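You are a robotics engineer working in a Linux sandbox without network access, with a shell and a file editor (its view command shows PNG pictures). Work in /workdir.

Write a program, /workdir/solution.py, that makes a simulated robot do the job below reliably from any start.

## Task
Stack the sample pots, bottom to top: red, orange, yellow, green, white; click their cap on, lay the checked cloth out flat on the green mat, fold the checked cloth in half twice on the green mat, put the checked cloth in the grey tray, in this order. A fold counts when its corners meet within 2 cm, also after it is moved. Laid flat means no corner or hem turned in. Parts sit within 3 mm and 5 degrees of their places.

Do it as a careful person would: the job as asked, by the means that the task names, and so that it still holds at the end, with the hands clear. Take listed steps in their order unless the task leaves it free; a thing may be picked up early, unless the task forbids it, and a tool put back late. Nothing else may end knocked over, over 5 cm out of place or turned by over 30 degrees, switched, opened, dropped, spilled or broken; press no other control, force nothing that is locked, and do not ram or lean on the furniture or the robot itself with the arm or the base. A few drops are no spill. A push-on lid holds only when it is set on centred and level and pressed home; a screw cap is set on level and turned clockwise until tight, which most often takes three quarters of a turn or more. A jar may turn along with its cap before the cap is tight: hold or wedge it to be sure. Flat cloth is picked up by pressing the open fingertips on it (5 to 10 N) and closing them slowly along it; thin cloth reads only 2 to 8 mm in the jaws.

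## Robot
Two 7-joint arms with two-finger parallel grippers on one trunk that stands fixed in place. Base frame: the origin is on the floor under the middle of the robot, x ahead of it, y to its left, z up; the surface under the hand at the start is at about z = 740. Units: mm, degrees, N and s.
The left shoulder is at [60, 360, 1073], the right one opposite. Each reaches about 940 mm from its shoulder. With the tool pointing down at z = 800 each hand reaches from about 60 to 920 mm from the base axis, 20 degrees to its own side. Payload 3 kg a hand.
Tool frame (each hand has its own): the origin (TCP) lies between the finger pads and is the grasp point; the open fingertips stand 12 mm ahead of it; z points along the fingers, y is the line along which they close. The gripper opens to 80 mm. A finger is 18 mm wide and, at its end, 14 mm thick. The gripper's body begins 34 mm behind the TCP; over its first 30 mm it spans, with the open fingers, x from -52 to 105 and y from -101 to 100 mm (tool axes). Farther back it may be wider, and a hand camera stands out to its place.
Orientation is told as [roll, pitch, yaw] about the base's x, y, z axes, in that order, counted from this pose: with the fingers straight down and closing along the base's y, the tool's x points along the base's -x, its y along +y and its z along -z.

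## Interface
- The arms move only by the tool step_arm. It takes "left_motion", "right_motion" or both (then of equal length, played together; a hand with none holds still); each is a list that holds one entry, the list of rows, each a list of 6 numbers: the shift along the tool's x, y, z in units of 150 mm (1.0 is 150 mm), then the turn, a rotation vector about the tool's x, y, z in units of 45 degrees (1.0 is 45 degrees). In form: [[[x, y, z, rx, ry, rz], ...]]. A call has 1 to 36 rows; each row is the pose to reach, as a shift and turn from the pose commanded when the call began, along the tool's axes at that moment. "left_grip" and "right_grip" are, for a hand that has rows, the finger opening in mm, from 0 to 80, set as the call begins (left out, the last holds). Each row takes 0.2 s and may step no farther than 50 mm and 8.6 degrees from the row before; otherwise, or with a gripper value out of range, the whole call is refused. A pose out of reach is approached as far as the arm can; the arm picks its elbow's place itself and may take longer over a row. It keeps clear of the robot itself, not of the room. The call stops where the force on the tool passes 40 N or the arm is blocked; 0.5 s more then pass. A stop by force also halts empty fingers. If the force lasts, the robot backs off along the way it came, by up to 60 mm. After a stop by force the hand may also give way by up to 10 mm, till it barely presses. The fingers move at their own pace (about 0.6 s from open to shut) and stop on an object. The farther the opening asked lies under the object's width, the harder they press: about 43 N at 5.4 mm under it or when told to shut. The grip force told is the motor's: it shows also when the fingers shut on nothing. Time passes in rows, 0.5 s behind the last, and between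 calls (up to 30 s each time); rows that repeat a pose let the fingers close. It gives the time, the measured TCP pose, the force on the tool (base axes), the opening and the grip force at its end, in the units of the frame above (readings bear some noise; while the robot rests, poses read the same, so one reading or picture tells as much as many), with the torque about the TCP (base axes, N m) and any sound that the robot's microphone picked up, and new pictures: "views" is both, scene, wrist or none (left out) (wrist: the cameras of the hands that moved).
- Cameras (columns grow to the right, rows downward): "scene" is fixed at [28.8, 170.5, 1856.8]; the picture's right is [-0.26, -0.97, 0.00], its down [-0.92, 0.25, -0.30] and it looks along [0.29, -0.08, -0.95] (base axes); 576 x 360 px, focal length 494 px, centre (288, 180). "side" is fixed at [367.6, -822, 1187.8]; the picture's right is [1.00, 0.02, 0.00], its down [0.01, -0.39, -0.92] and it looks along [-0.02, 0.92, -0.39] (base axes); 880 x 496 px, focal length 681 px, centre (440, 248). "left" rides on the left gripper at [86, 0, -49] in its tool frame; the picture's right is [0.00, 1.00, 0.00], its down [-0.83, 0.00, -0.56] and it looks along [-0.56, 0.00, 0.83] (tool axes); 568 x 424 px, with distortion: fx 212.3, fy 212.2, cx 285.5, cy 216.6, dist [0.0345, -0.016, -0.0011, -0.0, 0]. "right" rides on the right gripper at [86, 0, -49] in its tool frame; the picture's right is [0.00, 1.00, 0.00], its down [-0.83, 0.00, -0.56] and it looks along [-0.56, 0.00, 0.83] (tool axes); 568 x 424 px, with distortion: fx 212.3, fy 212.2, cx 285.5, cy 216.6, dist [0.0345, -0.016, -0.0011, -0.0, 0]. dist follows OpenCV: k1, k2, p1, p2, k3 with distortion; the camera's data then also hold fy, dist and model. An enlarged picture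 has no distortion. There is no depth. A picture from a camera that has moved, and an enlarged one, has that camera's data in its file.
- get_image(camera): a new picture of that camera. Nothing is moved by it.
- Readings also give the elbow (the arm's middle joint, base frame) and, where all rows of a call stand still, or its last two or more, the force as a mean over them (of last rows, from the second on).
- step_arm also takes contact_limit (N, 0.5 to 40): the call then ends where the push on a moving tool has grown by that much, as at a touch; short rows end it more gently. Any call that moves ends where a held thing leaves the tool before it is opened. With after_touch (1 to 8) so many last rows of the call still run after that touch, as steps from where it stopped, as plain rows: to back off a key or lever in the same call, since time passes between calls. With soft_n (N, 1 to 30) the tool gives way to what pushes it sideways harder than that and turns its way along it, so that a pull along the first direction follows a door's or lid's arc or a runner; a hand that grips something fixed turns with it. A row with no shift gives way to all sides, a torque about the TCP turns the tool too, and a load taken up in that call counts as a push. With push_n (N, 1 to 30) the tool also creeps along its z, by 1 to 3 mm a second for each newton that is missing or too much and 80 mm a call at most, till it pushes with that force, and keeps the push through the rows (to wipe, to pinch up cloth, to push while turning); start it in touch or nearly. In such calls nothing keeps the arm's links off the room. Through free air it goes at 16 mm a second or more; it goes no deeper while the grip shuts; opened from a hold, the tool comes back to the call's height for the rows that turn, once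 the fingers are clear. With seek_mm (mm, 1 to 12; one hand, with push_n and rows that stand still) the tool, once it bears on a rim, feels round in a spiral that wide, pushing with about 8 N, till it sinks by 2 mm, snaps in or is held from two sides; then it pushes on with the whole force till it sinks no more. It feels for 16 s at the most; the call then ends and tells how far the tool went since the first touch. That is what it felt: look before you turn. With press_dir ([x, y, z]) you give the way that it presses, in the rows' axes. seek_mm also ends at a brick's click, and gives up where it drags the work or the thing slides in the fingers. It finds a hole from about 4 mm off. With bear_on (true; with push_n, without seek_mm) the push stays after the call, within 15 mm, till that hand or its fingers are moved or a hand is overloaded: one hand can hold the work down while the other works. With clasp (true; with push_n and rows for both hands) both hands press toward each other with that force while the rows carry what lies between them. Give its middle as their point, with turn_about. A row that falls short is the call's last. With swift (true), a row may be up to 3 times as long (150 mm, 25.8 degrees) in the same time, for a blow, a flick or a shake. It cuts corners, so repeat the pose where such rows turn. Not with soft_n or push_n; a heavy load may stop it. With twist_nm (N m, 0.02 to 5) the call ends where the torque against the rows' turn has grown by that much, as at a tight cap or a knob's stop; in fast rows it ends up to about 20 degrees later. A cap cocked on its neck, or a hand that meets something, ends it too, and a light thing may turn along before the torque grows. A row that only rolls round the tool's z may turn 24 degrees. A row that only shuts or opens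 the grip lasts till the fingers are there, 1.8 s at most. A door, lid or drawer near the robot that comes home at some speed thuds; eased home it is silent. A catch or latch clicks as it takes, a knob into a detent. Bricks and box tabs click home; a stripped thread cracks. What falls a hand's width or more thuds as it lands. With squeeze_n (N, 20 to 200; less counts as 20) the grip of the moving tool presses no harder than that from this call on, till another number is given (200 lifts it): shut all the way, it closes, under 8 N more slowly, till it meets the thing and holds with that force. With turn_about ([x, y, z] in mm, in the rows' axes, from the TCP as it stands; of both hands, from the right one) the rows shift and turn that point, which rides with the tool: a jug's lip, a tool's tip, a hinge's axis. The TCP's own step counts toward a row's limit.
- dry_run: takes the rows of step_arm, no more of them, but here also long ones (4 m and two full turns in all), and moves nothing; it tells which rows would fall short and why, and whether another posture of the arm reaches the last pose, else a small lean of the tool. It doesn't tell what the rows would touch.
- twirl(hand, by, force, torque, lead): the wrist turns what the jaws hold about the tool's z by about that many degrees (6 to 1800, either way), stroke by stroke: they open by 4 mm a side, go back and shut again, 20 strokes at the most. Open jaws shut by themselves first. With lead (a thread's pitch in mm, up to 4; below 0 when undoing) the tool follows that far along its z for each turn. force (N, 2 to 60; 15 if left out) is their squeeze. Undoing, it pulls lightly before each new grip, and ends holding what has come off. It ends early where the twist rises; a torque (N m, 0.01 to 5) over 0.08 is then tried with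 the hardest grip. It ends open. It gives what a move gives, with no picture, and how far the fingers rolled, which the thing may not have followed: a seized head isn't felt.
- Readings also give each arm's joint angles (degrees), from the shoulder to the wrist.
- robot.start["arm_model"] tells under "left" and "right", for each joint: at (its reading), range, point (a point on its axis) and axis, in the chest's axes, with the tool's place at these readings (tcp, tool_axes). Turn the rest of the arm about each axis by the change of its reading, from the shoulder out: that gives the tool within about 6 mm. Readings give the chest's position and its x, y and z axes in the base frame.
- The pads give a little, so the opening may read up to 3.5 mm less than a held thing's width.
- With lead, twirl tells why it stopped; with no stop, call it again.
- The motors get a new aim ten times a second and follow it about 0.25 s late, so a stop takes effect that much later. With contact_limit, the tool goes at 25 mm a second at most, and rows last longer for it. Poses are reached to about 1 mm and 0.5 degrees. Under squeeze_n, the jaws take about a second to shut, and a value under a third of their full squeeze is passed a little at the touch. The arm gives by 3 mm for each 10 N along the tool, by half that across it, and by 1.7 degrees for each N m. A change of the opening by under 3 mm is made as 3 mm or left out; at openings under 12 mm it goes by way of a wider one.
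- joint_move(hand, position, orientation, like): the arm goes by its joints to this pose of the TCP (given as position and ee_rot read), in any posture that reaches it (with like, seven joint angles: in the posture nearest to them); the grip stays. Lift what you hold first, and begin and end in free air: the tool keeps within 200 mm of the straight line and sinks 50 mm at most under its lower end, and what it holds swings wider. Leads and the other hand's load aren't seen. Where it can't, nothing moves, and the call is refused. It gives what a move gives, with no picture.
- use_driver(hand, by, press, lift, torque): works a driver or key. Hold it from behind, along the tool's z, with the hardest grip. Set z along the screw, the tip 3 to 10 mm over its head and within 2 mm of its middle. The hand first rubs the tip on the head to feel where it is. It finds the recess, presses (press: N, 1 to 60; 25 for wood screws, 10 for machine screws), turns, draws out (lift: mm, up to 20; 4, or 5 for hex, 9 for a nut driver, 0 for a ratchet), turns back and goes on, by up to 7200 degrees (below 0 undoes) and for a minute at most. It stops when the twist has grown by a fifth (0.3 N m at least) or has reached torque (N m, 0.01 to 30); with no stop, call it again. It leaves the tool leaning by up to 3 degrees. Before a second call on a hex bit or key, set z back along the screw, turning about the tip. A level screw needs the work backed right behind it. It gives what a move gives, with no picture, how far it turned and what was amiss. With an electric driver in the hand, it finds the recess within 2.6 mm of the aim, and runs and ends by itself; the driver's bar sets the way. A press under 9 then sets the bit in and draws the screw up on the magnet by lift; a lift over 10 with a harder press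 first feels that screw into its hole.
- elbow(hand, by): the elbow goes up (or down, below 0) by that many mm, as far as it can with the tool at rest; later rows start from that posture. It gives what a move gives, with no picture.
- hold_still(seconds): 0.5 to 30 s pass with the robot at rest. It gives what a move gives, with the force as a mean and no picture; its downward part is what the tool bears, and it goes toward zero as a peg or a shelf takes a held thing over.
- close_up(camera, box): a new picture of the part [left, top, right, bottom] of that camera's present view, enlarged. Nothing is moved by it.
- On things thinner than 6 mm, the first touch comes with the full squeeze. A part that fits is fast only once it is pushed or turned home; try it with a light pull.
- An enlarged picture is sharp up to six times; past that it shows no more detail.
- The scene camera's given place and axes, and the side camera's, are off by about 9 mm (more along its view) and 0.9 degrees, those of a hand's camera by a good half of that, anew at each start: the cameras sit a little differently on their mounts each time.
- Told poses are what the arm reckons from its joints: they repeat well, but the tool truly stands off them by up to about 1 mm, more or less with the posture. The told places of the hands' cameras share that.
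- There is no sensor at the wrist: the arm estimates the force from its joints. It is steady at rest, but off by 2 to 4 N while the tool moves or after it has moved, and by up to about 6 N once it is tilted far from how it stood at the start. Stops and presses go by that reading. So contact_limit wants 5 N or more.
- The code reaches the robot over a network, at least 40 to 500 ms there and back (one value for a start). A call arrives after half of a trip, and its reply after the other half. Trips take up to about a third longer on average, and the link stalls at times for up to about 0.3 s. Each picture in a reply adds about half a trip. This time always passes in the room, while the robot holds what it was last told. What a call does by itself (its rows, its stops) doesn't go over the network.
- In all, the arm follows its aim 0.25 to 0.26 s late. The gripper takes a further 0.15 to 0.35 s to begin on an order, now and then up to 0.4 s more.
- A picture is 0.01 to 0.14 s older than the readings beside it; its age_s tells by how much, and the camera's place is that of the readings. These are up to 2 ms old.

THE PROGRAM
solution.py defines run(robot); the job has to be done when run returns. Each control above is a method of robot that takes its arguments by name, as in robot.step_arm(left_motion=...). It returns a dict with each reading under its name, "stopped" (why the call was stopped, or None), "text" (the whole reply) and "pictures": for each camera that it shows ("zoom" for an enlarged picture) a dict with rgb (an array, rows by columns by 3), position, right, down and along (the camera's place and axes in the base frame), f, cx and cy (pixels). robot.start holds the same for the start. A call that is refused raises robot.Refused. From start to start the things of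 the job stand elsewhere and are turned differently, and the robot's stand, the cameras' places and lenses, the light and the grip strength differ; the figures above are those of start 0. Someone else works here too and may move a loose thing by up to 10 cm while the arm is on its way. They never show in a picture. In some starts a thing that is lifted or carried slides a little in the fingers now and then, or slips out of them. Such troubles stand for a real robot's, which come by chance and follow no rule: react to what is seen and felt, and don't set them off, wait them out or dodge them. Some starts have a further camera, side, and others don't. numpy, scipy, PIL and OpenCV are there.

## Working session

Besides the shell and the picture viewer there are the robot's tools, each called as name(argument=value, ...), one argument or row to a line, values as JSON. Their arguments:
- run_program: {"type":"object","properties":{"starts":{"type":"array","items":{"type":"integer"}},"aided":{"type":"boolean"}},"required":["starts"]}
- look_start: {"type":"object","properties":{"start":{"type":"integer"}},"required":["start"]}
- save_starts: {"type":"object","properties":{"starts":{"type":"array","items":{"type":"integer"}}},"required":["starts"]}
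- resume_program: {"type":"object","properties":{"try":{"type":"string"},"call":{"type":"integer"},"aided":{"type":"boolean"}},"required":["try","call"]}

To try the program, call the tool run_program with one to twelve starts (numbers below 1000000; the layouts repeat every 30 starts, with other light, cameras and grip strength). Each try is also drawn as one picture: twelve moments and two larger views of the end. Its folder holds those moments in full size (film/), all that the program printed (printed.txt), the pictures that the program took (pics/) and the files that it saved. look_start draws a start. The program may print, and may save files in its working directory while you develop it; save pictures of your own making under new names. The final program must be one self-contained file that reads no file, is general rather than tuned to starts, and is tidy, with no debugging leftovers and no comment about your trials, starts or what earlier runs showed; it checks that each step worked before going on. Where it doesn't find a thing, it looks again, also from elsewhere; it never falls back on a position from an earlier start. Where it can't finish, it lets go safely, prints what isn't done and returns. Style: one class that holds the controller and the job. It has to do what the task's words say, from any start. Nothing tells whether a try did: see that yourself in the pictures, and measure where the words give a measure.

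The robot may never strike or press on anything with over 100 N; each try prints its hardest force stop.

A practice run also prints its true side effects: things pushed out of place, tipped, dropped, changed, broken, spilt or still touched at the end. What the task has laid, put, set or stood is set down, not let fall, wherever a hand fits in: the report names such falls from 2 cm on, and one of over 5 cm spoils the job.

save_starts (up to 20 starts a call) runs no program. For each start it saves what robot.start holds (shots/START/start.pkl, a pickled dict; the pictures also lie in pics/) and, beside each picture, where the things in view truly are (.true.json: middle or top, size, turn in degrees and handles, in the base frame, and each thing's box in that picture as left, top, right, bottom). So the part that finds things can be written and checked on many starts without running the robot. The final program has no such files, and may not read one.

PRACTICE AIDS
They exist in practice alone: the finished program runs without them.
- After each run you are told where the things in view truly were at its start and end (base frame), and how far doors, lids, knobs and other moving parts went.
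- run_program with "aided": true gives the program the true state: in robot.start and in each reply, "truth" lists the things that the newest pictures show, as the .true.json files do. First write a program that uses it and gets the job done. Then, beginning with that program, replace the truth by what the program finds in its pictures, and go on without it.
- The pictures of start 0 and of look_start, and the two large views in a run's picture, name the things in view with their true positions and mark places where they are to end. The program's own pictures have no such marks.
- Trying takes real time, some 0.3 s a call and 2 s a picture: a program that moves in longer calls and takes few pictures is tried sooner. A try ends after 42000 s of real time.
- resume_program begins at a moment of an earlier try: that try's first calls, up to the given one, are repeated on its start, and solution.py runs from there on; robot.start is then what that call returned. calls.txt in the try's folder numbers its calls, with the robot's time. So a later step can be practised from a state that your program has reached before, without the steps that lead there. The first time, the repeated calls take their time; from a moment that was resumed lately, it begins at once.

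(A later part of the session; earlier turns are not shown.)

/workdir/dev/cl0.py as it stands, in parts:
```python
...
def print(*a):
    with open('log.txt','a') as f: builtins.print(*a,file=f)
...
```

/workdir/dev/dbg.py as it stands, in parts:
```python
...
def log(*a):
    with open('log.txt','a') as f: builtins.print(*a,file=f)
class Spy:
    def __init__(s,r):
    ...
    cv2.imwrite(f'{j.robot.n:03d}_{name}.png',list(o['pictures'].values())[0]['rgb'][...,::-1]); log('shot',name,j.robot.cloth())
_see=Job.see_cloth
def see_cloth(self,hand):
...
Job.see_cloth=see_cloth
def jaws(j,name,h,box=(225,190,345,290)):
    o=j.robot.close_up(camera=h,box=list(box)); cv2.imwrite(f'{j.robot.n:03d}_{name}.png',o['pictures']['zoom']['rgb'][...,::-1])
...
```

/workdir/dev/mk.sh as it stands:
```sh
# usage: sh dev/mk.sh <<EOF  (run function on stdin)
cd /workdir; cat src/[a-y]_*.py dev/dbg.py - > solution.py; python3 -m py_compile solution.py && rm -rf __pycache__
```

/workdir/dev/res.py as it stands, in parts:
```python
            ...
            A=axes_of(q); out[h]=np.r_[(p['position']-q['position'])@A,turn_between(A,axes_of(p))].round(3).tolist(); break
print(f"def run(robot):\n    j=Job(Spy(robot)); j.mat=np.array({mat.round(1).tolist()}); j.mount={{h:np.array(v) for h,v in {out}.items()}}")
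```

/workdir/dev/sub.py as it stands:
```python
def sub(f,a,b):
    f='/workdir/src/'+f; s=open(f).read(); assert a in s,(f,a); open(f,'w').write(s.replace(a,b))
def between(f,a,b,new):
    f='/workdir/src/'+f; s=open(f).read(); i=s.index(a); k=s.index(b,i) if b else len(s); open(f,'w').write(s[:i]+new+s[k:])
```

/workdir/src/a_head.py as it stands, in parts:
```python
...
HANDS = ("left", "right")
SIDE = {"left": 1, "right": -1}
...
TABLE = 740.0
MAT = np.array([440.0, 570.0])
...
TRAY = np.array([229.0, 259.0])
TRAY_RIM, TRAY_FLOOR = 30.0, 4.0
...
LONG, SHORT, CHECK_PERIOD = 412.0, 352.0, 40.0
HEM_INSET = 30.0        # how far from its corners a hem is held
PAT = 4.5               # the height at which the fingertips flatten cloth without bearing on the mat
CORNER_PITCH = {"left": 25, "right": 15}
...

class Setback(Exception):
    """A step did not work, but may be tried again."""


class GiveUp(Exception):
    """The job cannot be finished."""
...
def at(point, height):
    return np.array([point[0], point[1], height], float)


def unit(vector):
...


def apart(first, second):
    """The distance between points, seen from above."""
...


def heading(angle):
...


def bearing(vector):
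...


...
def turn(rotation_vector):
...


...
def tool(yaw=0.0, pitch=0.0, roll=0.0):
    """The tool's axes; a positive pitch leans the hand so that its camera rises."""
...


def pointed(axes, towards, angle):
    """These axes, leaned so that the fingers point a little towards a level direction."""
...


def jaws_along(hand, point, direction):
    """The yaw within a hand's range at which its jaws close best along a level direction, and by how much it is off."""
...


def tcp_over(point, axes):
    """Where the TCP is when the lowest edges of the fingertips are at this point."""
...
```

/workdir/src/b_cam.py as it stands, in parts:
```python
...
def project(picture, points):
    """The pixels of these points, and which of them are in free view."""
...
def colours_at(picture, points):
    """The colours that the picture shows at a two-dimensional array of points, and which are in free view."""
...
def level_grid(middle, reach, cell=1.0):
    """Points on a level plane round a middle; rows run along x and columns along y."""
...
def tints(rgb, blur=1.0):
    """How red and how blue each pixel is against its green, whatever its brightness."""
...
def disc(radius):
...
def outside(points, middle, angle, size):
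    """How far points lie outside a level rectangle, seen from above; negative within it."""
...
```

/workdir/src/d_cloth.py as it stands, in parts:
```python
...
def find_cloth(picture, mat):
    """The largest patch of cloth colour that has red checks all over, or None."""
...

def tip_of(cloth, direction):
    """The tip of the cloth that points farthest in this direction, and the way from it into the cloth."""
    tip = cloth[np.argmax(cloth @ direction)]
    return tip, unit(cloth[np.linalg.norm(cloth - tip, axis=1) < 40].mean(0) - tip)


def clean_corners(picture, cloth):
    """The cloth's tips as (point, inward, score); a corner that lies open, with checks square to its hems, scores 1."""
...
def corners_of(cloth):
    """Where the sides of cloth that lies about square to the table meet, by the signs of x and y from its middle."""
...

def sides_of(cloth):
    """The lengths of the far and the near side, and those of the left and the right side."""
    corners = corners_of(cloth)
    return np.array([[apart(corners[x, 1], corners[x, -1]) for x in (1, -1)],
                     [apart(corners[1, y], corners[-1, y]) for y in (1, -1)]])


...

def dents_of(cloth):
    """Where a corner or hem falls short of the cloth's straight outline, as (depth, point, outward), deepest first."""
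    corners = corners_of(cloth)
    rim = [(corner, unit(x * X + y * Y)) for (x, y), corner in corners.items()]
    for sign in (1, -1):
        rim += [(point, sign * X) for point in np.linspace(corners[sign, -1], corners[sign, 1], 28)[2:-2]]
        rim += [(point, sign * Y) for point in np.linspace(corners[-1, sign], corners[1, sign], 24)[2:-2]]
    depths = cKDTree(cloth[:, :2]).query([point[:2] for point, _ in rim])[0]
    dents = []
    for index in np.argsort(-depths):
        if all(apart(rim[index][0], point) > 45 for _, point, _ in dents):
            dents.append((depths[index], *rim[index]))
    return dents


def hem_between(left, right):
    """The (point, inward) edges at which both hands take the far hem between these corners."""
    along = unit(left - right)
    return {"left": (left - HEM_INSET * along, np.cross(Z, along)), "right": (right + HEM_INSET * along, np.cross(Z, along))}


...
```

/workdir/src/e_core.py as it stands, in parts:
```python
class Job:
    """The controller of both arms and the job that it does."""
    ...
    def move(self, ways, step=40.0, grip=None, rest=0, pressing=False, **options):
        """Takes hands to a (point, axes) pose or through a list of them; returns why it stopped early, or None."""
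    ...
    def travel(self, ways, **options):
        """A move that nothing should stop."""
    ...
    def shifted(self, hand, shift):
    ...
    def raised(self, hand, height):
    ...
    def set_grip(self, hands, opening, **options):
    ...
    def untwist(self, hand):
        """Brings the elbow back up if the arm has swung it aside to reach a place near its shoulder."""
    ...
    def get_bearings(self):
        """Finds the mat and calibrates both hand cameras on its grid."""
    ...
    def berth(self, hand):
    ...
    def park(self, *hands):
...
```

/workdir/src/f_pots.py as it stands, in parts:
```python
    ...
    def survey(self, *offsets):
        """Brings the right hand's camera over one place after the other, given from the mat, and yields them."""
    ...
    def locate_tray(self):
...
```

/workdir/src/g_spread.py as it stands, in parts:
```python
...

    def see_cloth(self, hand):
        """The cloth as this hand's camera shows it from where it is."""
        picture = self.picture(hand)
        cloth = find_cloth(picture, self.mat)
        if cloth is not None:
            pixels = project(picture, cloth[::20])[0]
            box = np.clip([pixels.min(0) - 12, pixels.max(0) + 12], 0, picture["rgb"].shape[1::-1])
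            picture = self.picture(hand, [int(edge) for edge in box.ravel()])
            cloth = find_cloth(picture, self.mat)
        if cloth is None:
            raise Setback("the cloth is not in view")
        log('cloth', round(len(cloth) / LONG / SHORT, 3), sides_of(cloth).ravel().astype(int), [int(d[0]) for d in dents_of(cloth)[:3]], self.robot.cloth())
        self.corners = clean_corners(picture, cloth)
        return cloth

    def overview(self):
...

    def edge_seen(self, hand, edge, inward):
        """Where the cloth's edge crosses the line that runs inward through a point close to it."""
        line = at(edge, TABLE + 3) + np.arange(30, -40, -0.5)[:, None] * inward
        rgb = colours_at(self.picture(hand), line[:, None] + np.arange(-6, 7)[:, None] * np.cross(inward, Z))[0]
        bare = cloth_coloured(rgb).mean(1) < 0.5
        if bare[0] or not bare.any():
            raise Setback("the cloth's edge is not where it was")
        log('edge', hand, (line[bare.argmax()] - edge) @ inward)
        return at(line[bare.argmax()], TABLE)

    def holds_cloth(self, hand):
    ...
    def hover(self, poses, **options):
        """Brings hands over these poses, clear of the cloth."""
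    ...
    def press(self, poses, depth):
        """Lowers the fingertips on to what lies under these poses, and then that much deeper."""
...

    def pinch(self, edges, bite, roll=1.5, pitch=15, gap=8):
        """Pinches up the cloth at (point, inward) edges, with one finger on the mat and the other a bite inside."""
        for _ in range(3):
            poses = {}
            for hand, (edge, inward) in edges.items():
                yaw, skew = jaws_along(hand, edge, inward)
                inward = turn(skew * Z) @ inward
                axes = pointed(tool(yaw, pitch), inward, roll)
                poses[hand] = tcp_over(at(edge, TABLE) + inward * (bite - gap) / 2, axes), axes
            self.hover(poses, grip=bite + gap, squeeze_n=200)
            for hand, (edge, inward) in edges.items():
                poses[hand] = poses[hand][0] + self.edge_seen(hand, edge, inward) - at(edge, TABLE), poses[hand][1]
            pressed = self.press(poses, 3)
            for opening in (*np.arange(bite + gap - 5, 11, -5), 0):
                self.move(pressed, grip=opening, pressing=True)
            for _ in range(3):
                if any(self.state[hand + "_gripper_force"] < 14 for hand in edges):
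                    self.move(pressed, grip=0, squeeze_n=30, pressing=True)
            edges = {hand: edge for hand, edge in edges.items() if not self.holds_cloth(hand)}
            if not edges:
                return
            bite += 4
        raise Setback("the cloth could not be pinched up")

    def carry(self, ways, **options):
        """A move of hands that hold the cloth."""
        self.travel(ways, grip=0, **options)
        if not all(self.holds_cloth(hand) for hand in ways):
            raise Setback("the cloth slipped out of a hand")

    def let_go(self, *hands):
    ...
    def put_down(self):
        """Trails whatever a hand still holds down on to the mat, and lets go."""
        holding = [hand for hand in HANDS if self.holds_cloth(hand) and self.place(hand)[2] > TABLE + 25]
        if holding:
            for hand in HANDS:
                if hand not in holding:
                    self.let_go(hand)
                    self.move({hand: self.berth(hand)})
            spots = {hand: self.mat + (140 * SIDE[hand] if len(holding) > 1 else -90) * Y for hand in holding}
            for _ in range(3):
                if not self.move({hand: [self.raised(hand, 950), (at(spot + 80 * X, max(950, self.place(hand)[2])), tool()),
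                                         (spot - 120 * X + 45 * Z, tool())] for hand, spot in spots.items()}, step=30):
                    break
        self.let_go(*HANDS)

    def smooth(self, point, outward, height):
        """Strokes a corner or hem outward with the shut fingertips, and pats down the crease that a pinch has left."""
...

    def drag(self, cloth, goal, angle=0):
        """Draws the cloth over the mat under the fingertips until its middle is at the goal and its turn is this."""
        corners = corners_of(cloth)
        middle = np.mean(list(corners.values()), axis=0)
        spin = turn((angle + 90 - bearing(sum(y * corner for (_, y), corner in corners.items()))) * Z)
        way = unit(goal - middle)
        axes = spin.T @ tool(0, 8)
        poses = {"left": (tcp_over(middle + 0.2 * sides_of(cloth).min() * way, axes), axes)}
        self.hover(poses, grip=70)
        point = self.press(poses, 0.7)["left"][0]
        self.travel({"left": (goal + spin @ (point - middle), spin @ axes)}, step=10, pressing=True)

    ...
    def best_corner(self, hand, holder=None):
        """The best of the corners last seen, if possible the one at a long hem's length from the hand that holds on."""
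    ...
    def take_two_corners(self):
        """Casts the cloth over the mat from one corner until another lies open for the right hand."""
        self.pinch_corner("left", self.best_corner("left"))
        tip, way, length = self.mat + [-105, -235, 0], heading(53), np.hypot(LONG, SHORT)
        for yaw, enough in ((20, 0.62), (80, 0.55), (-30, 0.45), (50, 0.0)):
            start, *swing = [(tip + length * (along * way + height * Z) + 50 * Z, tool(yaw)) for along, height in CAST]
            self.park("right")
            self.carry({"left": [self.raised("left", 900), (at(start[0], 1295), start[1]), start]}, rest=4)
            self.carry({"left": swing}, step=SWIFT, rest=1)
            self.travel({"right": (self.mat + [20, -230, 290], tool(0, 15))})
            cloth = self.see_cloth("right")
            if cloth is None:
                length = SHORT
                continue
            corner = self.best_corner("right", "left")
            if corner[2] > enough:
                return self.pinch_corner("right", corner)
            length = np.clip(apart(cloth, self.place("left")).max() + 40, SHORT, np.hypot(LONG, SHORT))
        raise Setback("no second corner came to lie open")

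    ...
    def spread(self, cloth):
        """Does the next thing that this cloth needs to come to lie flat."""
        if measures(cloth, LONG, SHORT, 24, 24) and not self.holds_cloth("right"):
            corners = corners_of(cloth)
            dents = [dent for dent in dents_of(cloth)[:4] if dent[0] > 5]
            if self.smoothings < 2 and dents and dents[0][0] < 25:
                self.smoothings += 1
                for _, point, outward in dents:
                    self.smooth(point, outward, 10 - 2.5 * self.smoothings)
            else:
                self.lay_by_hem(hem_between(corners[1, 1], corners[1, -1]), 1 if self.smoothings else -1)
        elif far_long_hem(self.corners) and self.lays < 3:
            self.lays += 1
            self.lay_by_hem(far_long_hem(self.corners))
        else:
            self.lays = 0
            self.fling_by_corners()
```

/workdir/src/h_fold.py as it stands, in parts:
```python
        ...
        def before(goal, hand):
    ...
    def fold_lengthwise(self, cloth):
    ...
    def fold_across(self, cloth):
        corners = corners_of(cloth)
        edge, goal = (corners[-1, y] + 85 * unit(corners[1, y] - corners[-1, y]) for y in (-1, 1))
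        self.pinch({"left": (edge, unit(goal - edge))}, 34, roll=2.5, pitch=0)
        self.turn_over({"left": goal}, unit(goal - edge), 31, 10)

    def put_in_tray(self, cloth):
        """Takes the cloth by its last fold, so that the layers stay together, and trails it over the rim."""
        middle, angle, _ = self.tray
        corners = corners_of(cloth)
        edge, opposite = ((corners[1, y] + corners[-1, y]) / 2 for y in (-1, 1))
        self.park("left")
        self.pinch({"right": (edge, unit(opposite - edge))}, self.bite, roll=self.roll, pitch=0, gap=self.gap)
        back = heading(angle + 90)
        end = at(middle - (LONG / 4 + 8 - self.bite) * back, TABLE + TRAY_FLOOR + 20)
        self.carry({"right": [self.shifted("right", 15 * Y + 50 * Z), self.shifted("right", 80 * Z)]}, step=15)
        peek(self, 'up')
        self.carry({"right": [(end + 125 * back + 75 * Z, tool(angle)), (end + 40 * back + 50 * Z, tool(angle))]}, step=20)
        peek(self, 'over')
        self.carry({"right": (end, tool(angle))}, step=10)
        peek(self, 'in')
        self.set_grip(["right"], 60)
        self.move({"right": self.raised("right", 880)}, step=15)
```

```bash
cd /workdir && cp -r src /tmp/src_051 && python3 - <<'EOF'
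exec(open('dev/sub.py').read())
import re,glob
for f in glob.glob('src/*.py'):
    s=open(f).read(); s=re.sub(r'\n +(log|peek)\(.*','',s); open(f,'w').write(s)
sub('a_head.py','HEM_INSET = 30.0 ','''# The least and the greatest length and width that the cloth shows when it is roughly spread, and after each good fold.
SPREAD = (388, 328), (436, 376)
FOLDED = ((398, 338), (428, 368)), ((395, 170), (440, 189)), ((200, 170), (223, 193))
HEM_INSET = 30.0 ''')
between('d_cloth.py','def sides_of','def dents_of','''def lie_of(cloth):
    """The middle of the cloth's outline, and its turn."""
    corners = corners_of(cloth)
    return np.mean([*corners.values()], axis=0), bearing(sum(y * corner for (_, y), corner in corners.items())) - 90


def sides_of(cloth):
    """The lengths of the far and the left side, and those of the near and the right side."""
    corners = corners_of(cloth)
    return np.array([[apart(corners[s, 1], corners[s, -1]), apart(corners[1, s], corners[-1, s])] for s in (1, -1)])


def measures(cloth, least, most, filled=0.955):
    """Whether the cloth fills an outline that lies across the table and has sides within these limits."""
    sides = sides_of(cloth)
    return ((least < sides) & (sides < most)).all() and len(cloth) > filled * sides.mean(0).prod()


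''')
sub('d_cloth.py','def hem_between','''def lies_flat(cloth):
    return measures(cloth, *FOLDED[0]) and len(cloth) > 0.975 * LONG * SHORT and dents_of(cloth)[0][0] < 8.5


def hem_between''')
sub('d_cloth.py','def tip_of','''def dyed_part(picture, cloth):
    """The cloth without its white checks, which can't be told from a grey ground."""
    grid = level_grid(np.round(cloth.mean(0)), (260, 260))
    red = tints(colours_at(picture, grid)[0], 1.5)[0]
    within = cKDTree(cloth).query(grid, distance_upper_bound=1)[0] < 1
    dyed = within & (red > np.percentile(red[within], [25, 65]).mean())
    return grid[cv2.morphologyEx(dyed.astype(np.uint8), cv2.MORPH_OPEN, disc(4)) > 0]


def tip_of''')
between('g_spread.py','    def see_cloth','    def edge_seen','''    def see_cloth(self, hand, middle):
        """A close picture of the cloth round this middle, and the cloth in it or None."""
        picture = self.picture(hand)
        cloth = find_cloth(picture, middle)
        if cloth is None:
            return picture, None
        pixels = project(picture, cloth[::20])[0]
        box = np.clip([pixels.min(0) - 12, pixels.max(0) + 12], 0, picture["rgb"].shape[1::-1])
        picture = self.picture(hand, [int(edge) for edge in box.ravel()])
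        return picture, find_cloth(picture, middle)

    def overview(self):
        """The cloth on the mat, or None."""
        for station in ([62, 0, 390], [120, -150, 390]):
            self.travel({"left": [self.raised("left", 880), (self.mat + station, tool(0, 24))]})
            self.untwist("left")
            picture, cloth = self.see_cloth("left", self.mat)
            if cloth is not None:
                self.corners = clean_corners(picture, cloth)
                return cloth
        return None

''')
between('g_spread.py','    def pinch(','    def carry(','''    def gather(self, poses, width, depth=3, creep=0 * X):
        """Presses the open fingertips on the cloth and closes them slowly, while the hands creep on with each mm."""
        pressed = self.press(poses, depth)
        for opening in (*np.arange(width - 5, 11, -5), 0):
            ways = {hand: (point + (width - max(opening, 6)) * creep, axes) for hand, (point, axes) in pressed.items()}
            self.move(ways, grip=opening, pressing=True)
        for _ in range(3):
            if any(self.state[hand + "_gripper_force"] < 14 for hand in ways):
                self.move(ways, grip=0, squeeze_n=30, pressing=True)

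    def straddle(self, edges, bite, roll, pitch):
        """Hovers over (point, inward) edges; returns the poses with one finger on the mat and one a bite inside."""
        poses = {}
        for hand, (edge, inward) in edges.items():
            yaw, skew = jaws_along(hand, edge, inward)
            inward = turn(skew * Z) @ inward
            axes = pointed(tool(yaw, pitch), inward, roll)
            poses[hand] = tcp_over(at(edge, TABLE) + inward * (bite - GAP) / 2, axes), axes
        self.hover(poses, grip=bite + GAP, squeeze_n=200)
        return {hand: (point + self.edge_seen(hand, *edges[hand]) - at(edges[hand][0], TABLE), axes)
                for hand, (point, axes) in poses.items()}

    def pinch(self, edges, bite, roll=1.5, pitch=15):
        """Pinches up the cloth at (point, inward) edges."""
        for bite in bite + np.array([0, 4, 8]):
            self.gather(self.straddle(edges, bite, roll, pitch), bite + GAP)
            edges = {hand: edge for hand, edge in edges.items() if not self.holds_cloth(hand)}
            if not edges:
                return
        raise Setback("the cloth could not be pinched up")

''')
sub('a_head.py','PAT = 4.5 ','GAP = 8.0               # how far outside an edge the outer finger comes down for a pinch\nPAT = 4.5 ')
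sub('g_spread.py','''            spots = {hand: self.mat + (140 * SIDE[hand] if len(holding) > 1 else -90) * Y for hand in holding}
''','''            middle = at((self.mat[0], self.lane), TABLE)
            spots = {hand: middle + (140 * SIDE[hand] if len(holding) > 1 else -70) * Y for hand in holding}
''')
sub('g_spread.py','''                    break
        self.let_go(*HANDS)''','''                    break
            self.misses += map(self.place, holding)
        self.let_go(*HANDS)''')
between('g_spread.py','    def drag(','        way = unit(goal','''    def drag(self, cloth, goal):
        """Draws the cloth over the mat under the fingertips until it lies square, with its middle at the goal."""
        middle, angle = lie_of(cloth)
        spin = turn(-angle * Z)
''')
sub('g_spread.py','''            cloth = self.see_cloth("right")
''','''            picture, cloth = self.see_cloth("right", self.mat)
''')
sub('g_spread.py','''            corner = self.best_corner("right", "left")
''','''            self.corners = clean_corners(picture, cloth)
            corner = self.best_corner("right", "left")
''')
sub('g_spread.py','measures(cloth, LONG, SHORT, 24, 24)','measures(cloth, *SPREAD)')
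sub('h_fold.py','unit(goal - edge), 31, 10)','unit(goal - edge), 27, 10)')
between('h_fold.py','    def put_in_tray',None,'''    def put_in_tray(self, cloth):
        """Takes the cloth by its last fold and trails it over the rim, so that the loose layers never hang free."""
        self.park("left")
        self.locate_tray()
        corners = corners_of(cloth)
        edge, opposite = ((corners[1, y] + corners[-1, y]) / 2 for y in (-1, 1))
        inward = unit(opposite - edge)
        # Creeping inward, the inner finger pins all layers while the outer one turns them up together.
        self.gather(self.straddle({"right": (edge, inward)}, 71, 2.5, 0), 71 + GAP, 4.5, 0.8 * inward)
        if self.opening("right") < 3.8:
            raise Setback("not all layers are in the jaws")
        middle, angle, _ = self.tray
        back = heading(angle + 90)
        end = at(middle - 58 * back, TABLE + TRAY_FLOOR + 20)
        self.carry({"right": [self.shifted("right", 15 * inward + 50 * Z), self.shifted("right", 80 * Z),
                              (end + 190 * back + 72 * Z, tool(angle))]}, step=15)
        self.carry({"right": [(end + along * back + height * Z, tool(angle))
                              for along, height in ((90, 72), (40, 50), (0, 0))]}, step=6)
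        self.set_grip(["right"], 22)
        self.move({"right": self.raised("right", 880)}, step=15)

    def cloth_in_tray(self):
        """The cloth if it lies in the tray or over its rim, else None."""
        floor = at(self.tray[0], TABLE + TRAY_FLOOR)
        for _ in self.survey(floor - self.mat, floor - self.mat + [-40, 60, 0]):
            picture, cloth = self.see_cloth("right", floor)
            if cloth is not None and outside(cloth, *self.tray).min() < -40:
                return dyed_part(picture, cloth)
        return None

    def take_from_tray(self, cloth):
        inner = cloth[outside(cloth, *self.tray) < outside(cloth, *self.tray).min() + 30].mean(0)
        spot = self.tray[0] + np.clip(inner - self.tray[0], -55, 55)
        poses = {"right": (tcp_over(at(spot, TABLE + TRAY_FLOOR), tool()), tool())}
        self.hover(poses, grip=70, squeeze_n=200)
        self.gather(poses, 70)
        self.carry({"right": self.raised("right", 1180)}, step=20)
        self.put_down()
        self.park("right")

    def check_tray(self):
        """Tells whether the cloth lies folded in the tray; if it is there but not so, it goes back on the mat."""
        self.put_down()
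        self.park("left")
        cloth = self.cloth_in_tray()
        if cloth is None:
            raise Setback("the cloth was not found")
        if self.folds == 2 and self.lies_stowed(cloth):
            return True
        self.folds = 0
        self.take_from_tray(cloth)
        return False

    def lies_stowed(self, cloth):
        return measures(cloth, (190, 160), (232, 205), 0.5) and outside(cloth, *self.tray).max() < 10

    def place_for_next_step(self):
        """Where the cloth's middle should be for the next fold or for the way into the tray, and how closely."""
        if self.folds == 0:
            return at((self.far_hem - SHORT / 2, self.lane), TABLE), 25
        if self.folds == 1:
            return self.mat + 75 * X, 30
        return at((self.tray[0][0], max(self.tray[0][1] + 272, self.mat[1] - 168)), TABLE), 14

    def tend_cloth(self):
        """Looks at the cloth and does the next thing that it needs; tells whether it then lies folded in the tray."""
        cloth = self.overview()
        if cloth is None or np.median(outside(cloth, *self.tray)) < 0:
            return self.check_tray()
        while self.folds and not measures(cloth, *FOLDED[self.folds]):
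            self.folds -= 1
        if self.holds_cloth("right") or not (self.folds or lies_flat(cloth)):
            self.spread(cloth)
            return False
        corners, (middle, angle), (goal, slack) = corners_of(cloth), lie_of(cloth), self.place_for_next_step()
        if apart(middle, goal) > slack or abs(angle) > 6 or outside(cloth, self.mat, 0, MAT).max() > 0:
            self.drag(cloth, goal)
        elif self.folds and not self.smoothings:
            self.smoothings = 1
            for y in (-1, 1)[self.folds - 1:]:
                self.smooth(corners[-1, y], unit(y * Y - X), 2 + 6 * self.folds)
        elif self.folds == 0:
            self.fold_lengthwise(cloth)
        elif self.folds == 1:
            self.fold_across(cloth)
        else:
            self.put_in_tray(cloth)
            return self.check_tray()
        return False

    def fold_cloth(self):
        for _ in range(STEPS):
            try:
                if self.tend_cloth():
                    return
            except Setback:
                self.clear_hands()
        raise GiveUp("the cloth did not come to lie as it should")

    # The whole job

    def clear_hands(self):
        self.put_down()
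        for hand in HANDS[::-1]:
            self.move({hand: self.berth(hand)})
            self.untwist(hand)

    def run(self):
        to_do = ["stacking and capping the pots", "laying out and folding the cloth, and putting it in the tray"]
        try:
            self.get_bearings()
            for step in (self.stack_pots, self.fold_cloth):
                step()
                self.clear_hands()
                del to_do[0]
        except (GiveUp, Setback, self.robot.Refused) as reason:
            print(f"Stopped, because {reason}. Not done: {'; '.join(to_do)}.")
            self.clear_hands()
''')
sub('a_head.py','\n\n\nclass Setback','\nSTEPS = 90              # how often the cloth is looked at and handled before the job is given up\n\n\nclass Setback')
open('src/z_run.py','w').write('\n\ndef run(robot):\n    Job(robot).run()\n')
s=open('dev/dbg.py').read()
i=s.index('_see=Job.see_cloth'); k=s.index('def jaws(')
s=s[:i]+s[k:]+'''
def spy_on(name,before=None,after=None):
    f=getattr(Job,name)
    def w(self,*a,**k):
        if before: before(self,*a,**k)
        r=f(self,*a,**k)
        if after: after(self,r,*a,**k)
        return r
    setattr(Job,name,w)
def tell(j,cloth,tag='cloth'):
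    if cloth is None: log(tag,0,'none',j.robot.cloth())
    else: log(tag, round(len(cloth)/LONG/SHORT,3), sides_of(cloth).T.ravel().astype(int), round(len(cloth)/sides_of(cloth).mean(0).prod(),3), [int(d[0]) for d in dents_of(cloth)[:3]], j.robot.cloth())
for n in 'take_two_corners fling_by_corners smooth drag fold_lengthwise fold_across put_in_tray take_from_tray fold_cloth'.split():
    spy_on(n,lambda j,*a,n=n,**k:log('DO',n))
spy_on('lay_by_hem',lambda j,hem,way=-1:log('DO','lay' if way<0 else 'flip'))
spy_on('see_cloth',after=lambda j,r,*a:tell(j,r[1]))
spy_on('cloth_in_tray',after=lambda j,r:tell(j,r,'intray'))
spy_on('stretch',after=lambda j,r,*a:log('span',r))
spy_on('edge_seen',after=lambda j,r,h,e,i:log('edge',h,round((r-at(e,TABLE))@i,1)))
spy_on('lower_part',after=lambda j,r,*a:log('short',round(r,1)))
spy_on('sight',after=lambda j,r,n,top,a:log('sight',n,r[0]-top,round(r[1],1)))
spy_on('click_cap',after=lambda j,r:log('click',r))
spy_on('check_tray',after=lambda j,r:log('DONE' if r else 'REDO',j.robot.t))
spy_on('get_bearings',after=lambda j,r:log('STATE',f"j.mat=np.array({j.mat.round(2).tolist()}); j.mount={{h:np.array(v) for h,v in { {h:v.round(3).tolist() for h,v in j.mount.items()} }.items()}}"))
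spy_on('locate_tray',after=lambda j,r:log('STATE',f"j.tray=(np.array({j.tray[0].round(1).tolist()}),{j.tray[1]},TRAY)"))
LIMIT=1e9
def overdue(j):
    if j.robot.t>LIMIT: raise GiveUp('practice time is over')
spy_on('tend_cloth',overdue)
Setback.__init__=lambda s,m:(log('SETBACK',m),Exception.__init__(s,m))[1]
GiveUp.__init__=lambda s,m:(log('GIVEUP',m),Exception.__init__(s,m))[1]
'''
open('dev/dbg.py','w').write(s)
EOF
cat > dev/ev.py <<'EOF'
import sys,re
short=dict(take_two_corners='cast',fling_by_corners='fl',smooth='s',drag='dr',fold_lengthwise='FOLD1',fold_across='FOLD2',put_in_tray='PUT',take_from_tray='FETCH',fold_cloth='|')
for d in sys.argv[1:]:
    out=[]; n=''; last=''
    for l in open(d+'/log.txt'):
        l=l.rstrip()
        if l.startswith('#'):
            n=l.split()[0]; f=l.split()[2].split('<')[0]
            for k,t in ((r'limit at (\d+)','F'),('left the tool','LEFT'),('blocked','BLK'),('meet','MEET'),('thud','THUD')):
                m=re.search(k,l)
                if m and not(t=='LEFT' and f=='gather'): out.append(f'{n}{f}:{t}{m.group(1) if m.groups() else ""}')
        elif l.startswith('span'): out.append('sp%d'%float(l.split()[1]))
        elif l.startswith('DO '):
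            k=l.split()[1]; out.append(short.get(k,k)+(n if k not in('smooth','drag','fling_by_corners') else ''))
        elif l.startswith('cloth'):
            m=re.search(r'\]\] ([\d.]+).* d(\[.*\])',l)
            if m:
                D=eval(m.group(2)); ex=f' m{D[5]}' if D[5]<70 else f' m{D[0]},{D[1]}' if D[1]<50 and D[2]>350 else ''
                out.append(f'({int(100*float(m.group(1)))}{ex})')
            else: out.append(f'({int(100*float(l.split()[1]))})')
        elif re.match('SETBACK|DONE|REDO|GIVE',l): out.append(n+l[:50].replace('SETBACK','!'))
    print(d[5:],' '.join(out))
EOF
echo 'def run(robot):
    global LIMIT; LIMIT=1150
    Job(Spy(robot)).run()' > dev/r_all.py; sh dev/mk.sh < dev/r_all.py; grep -h "^#" runs/026_start*/log.txt | awk '{print $2}' | sort -n | tail -1; nproc
```

```text
354.8
2
```

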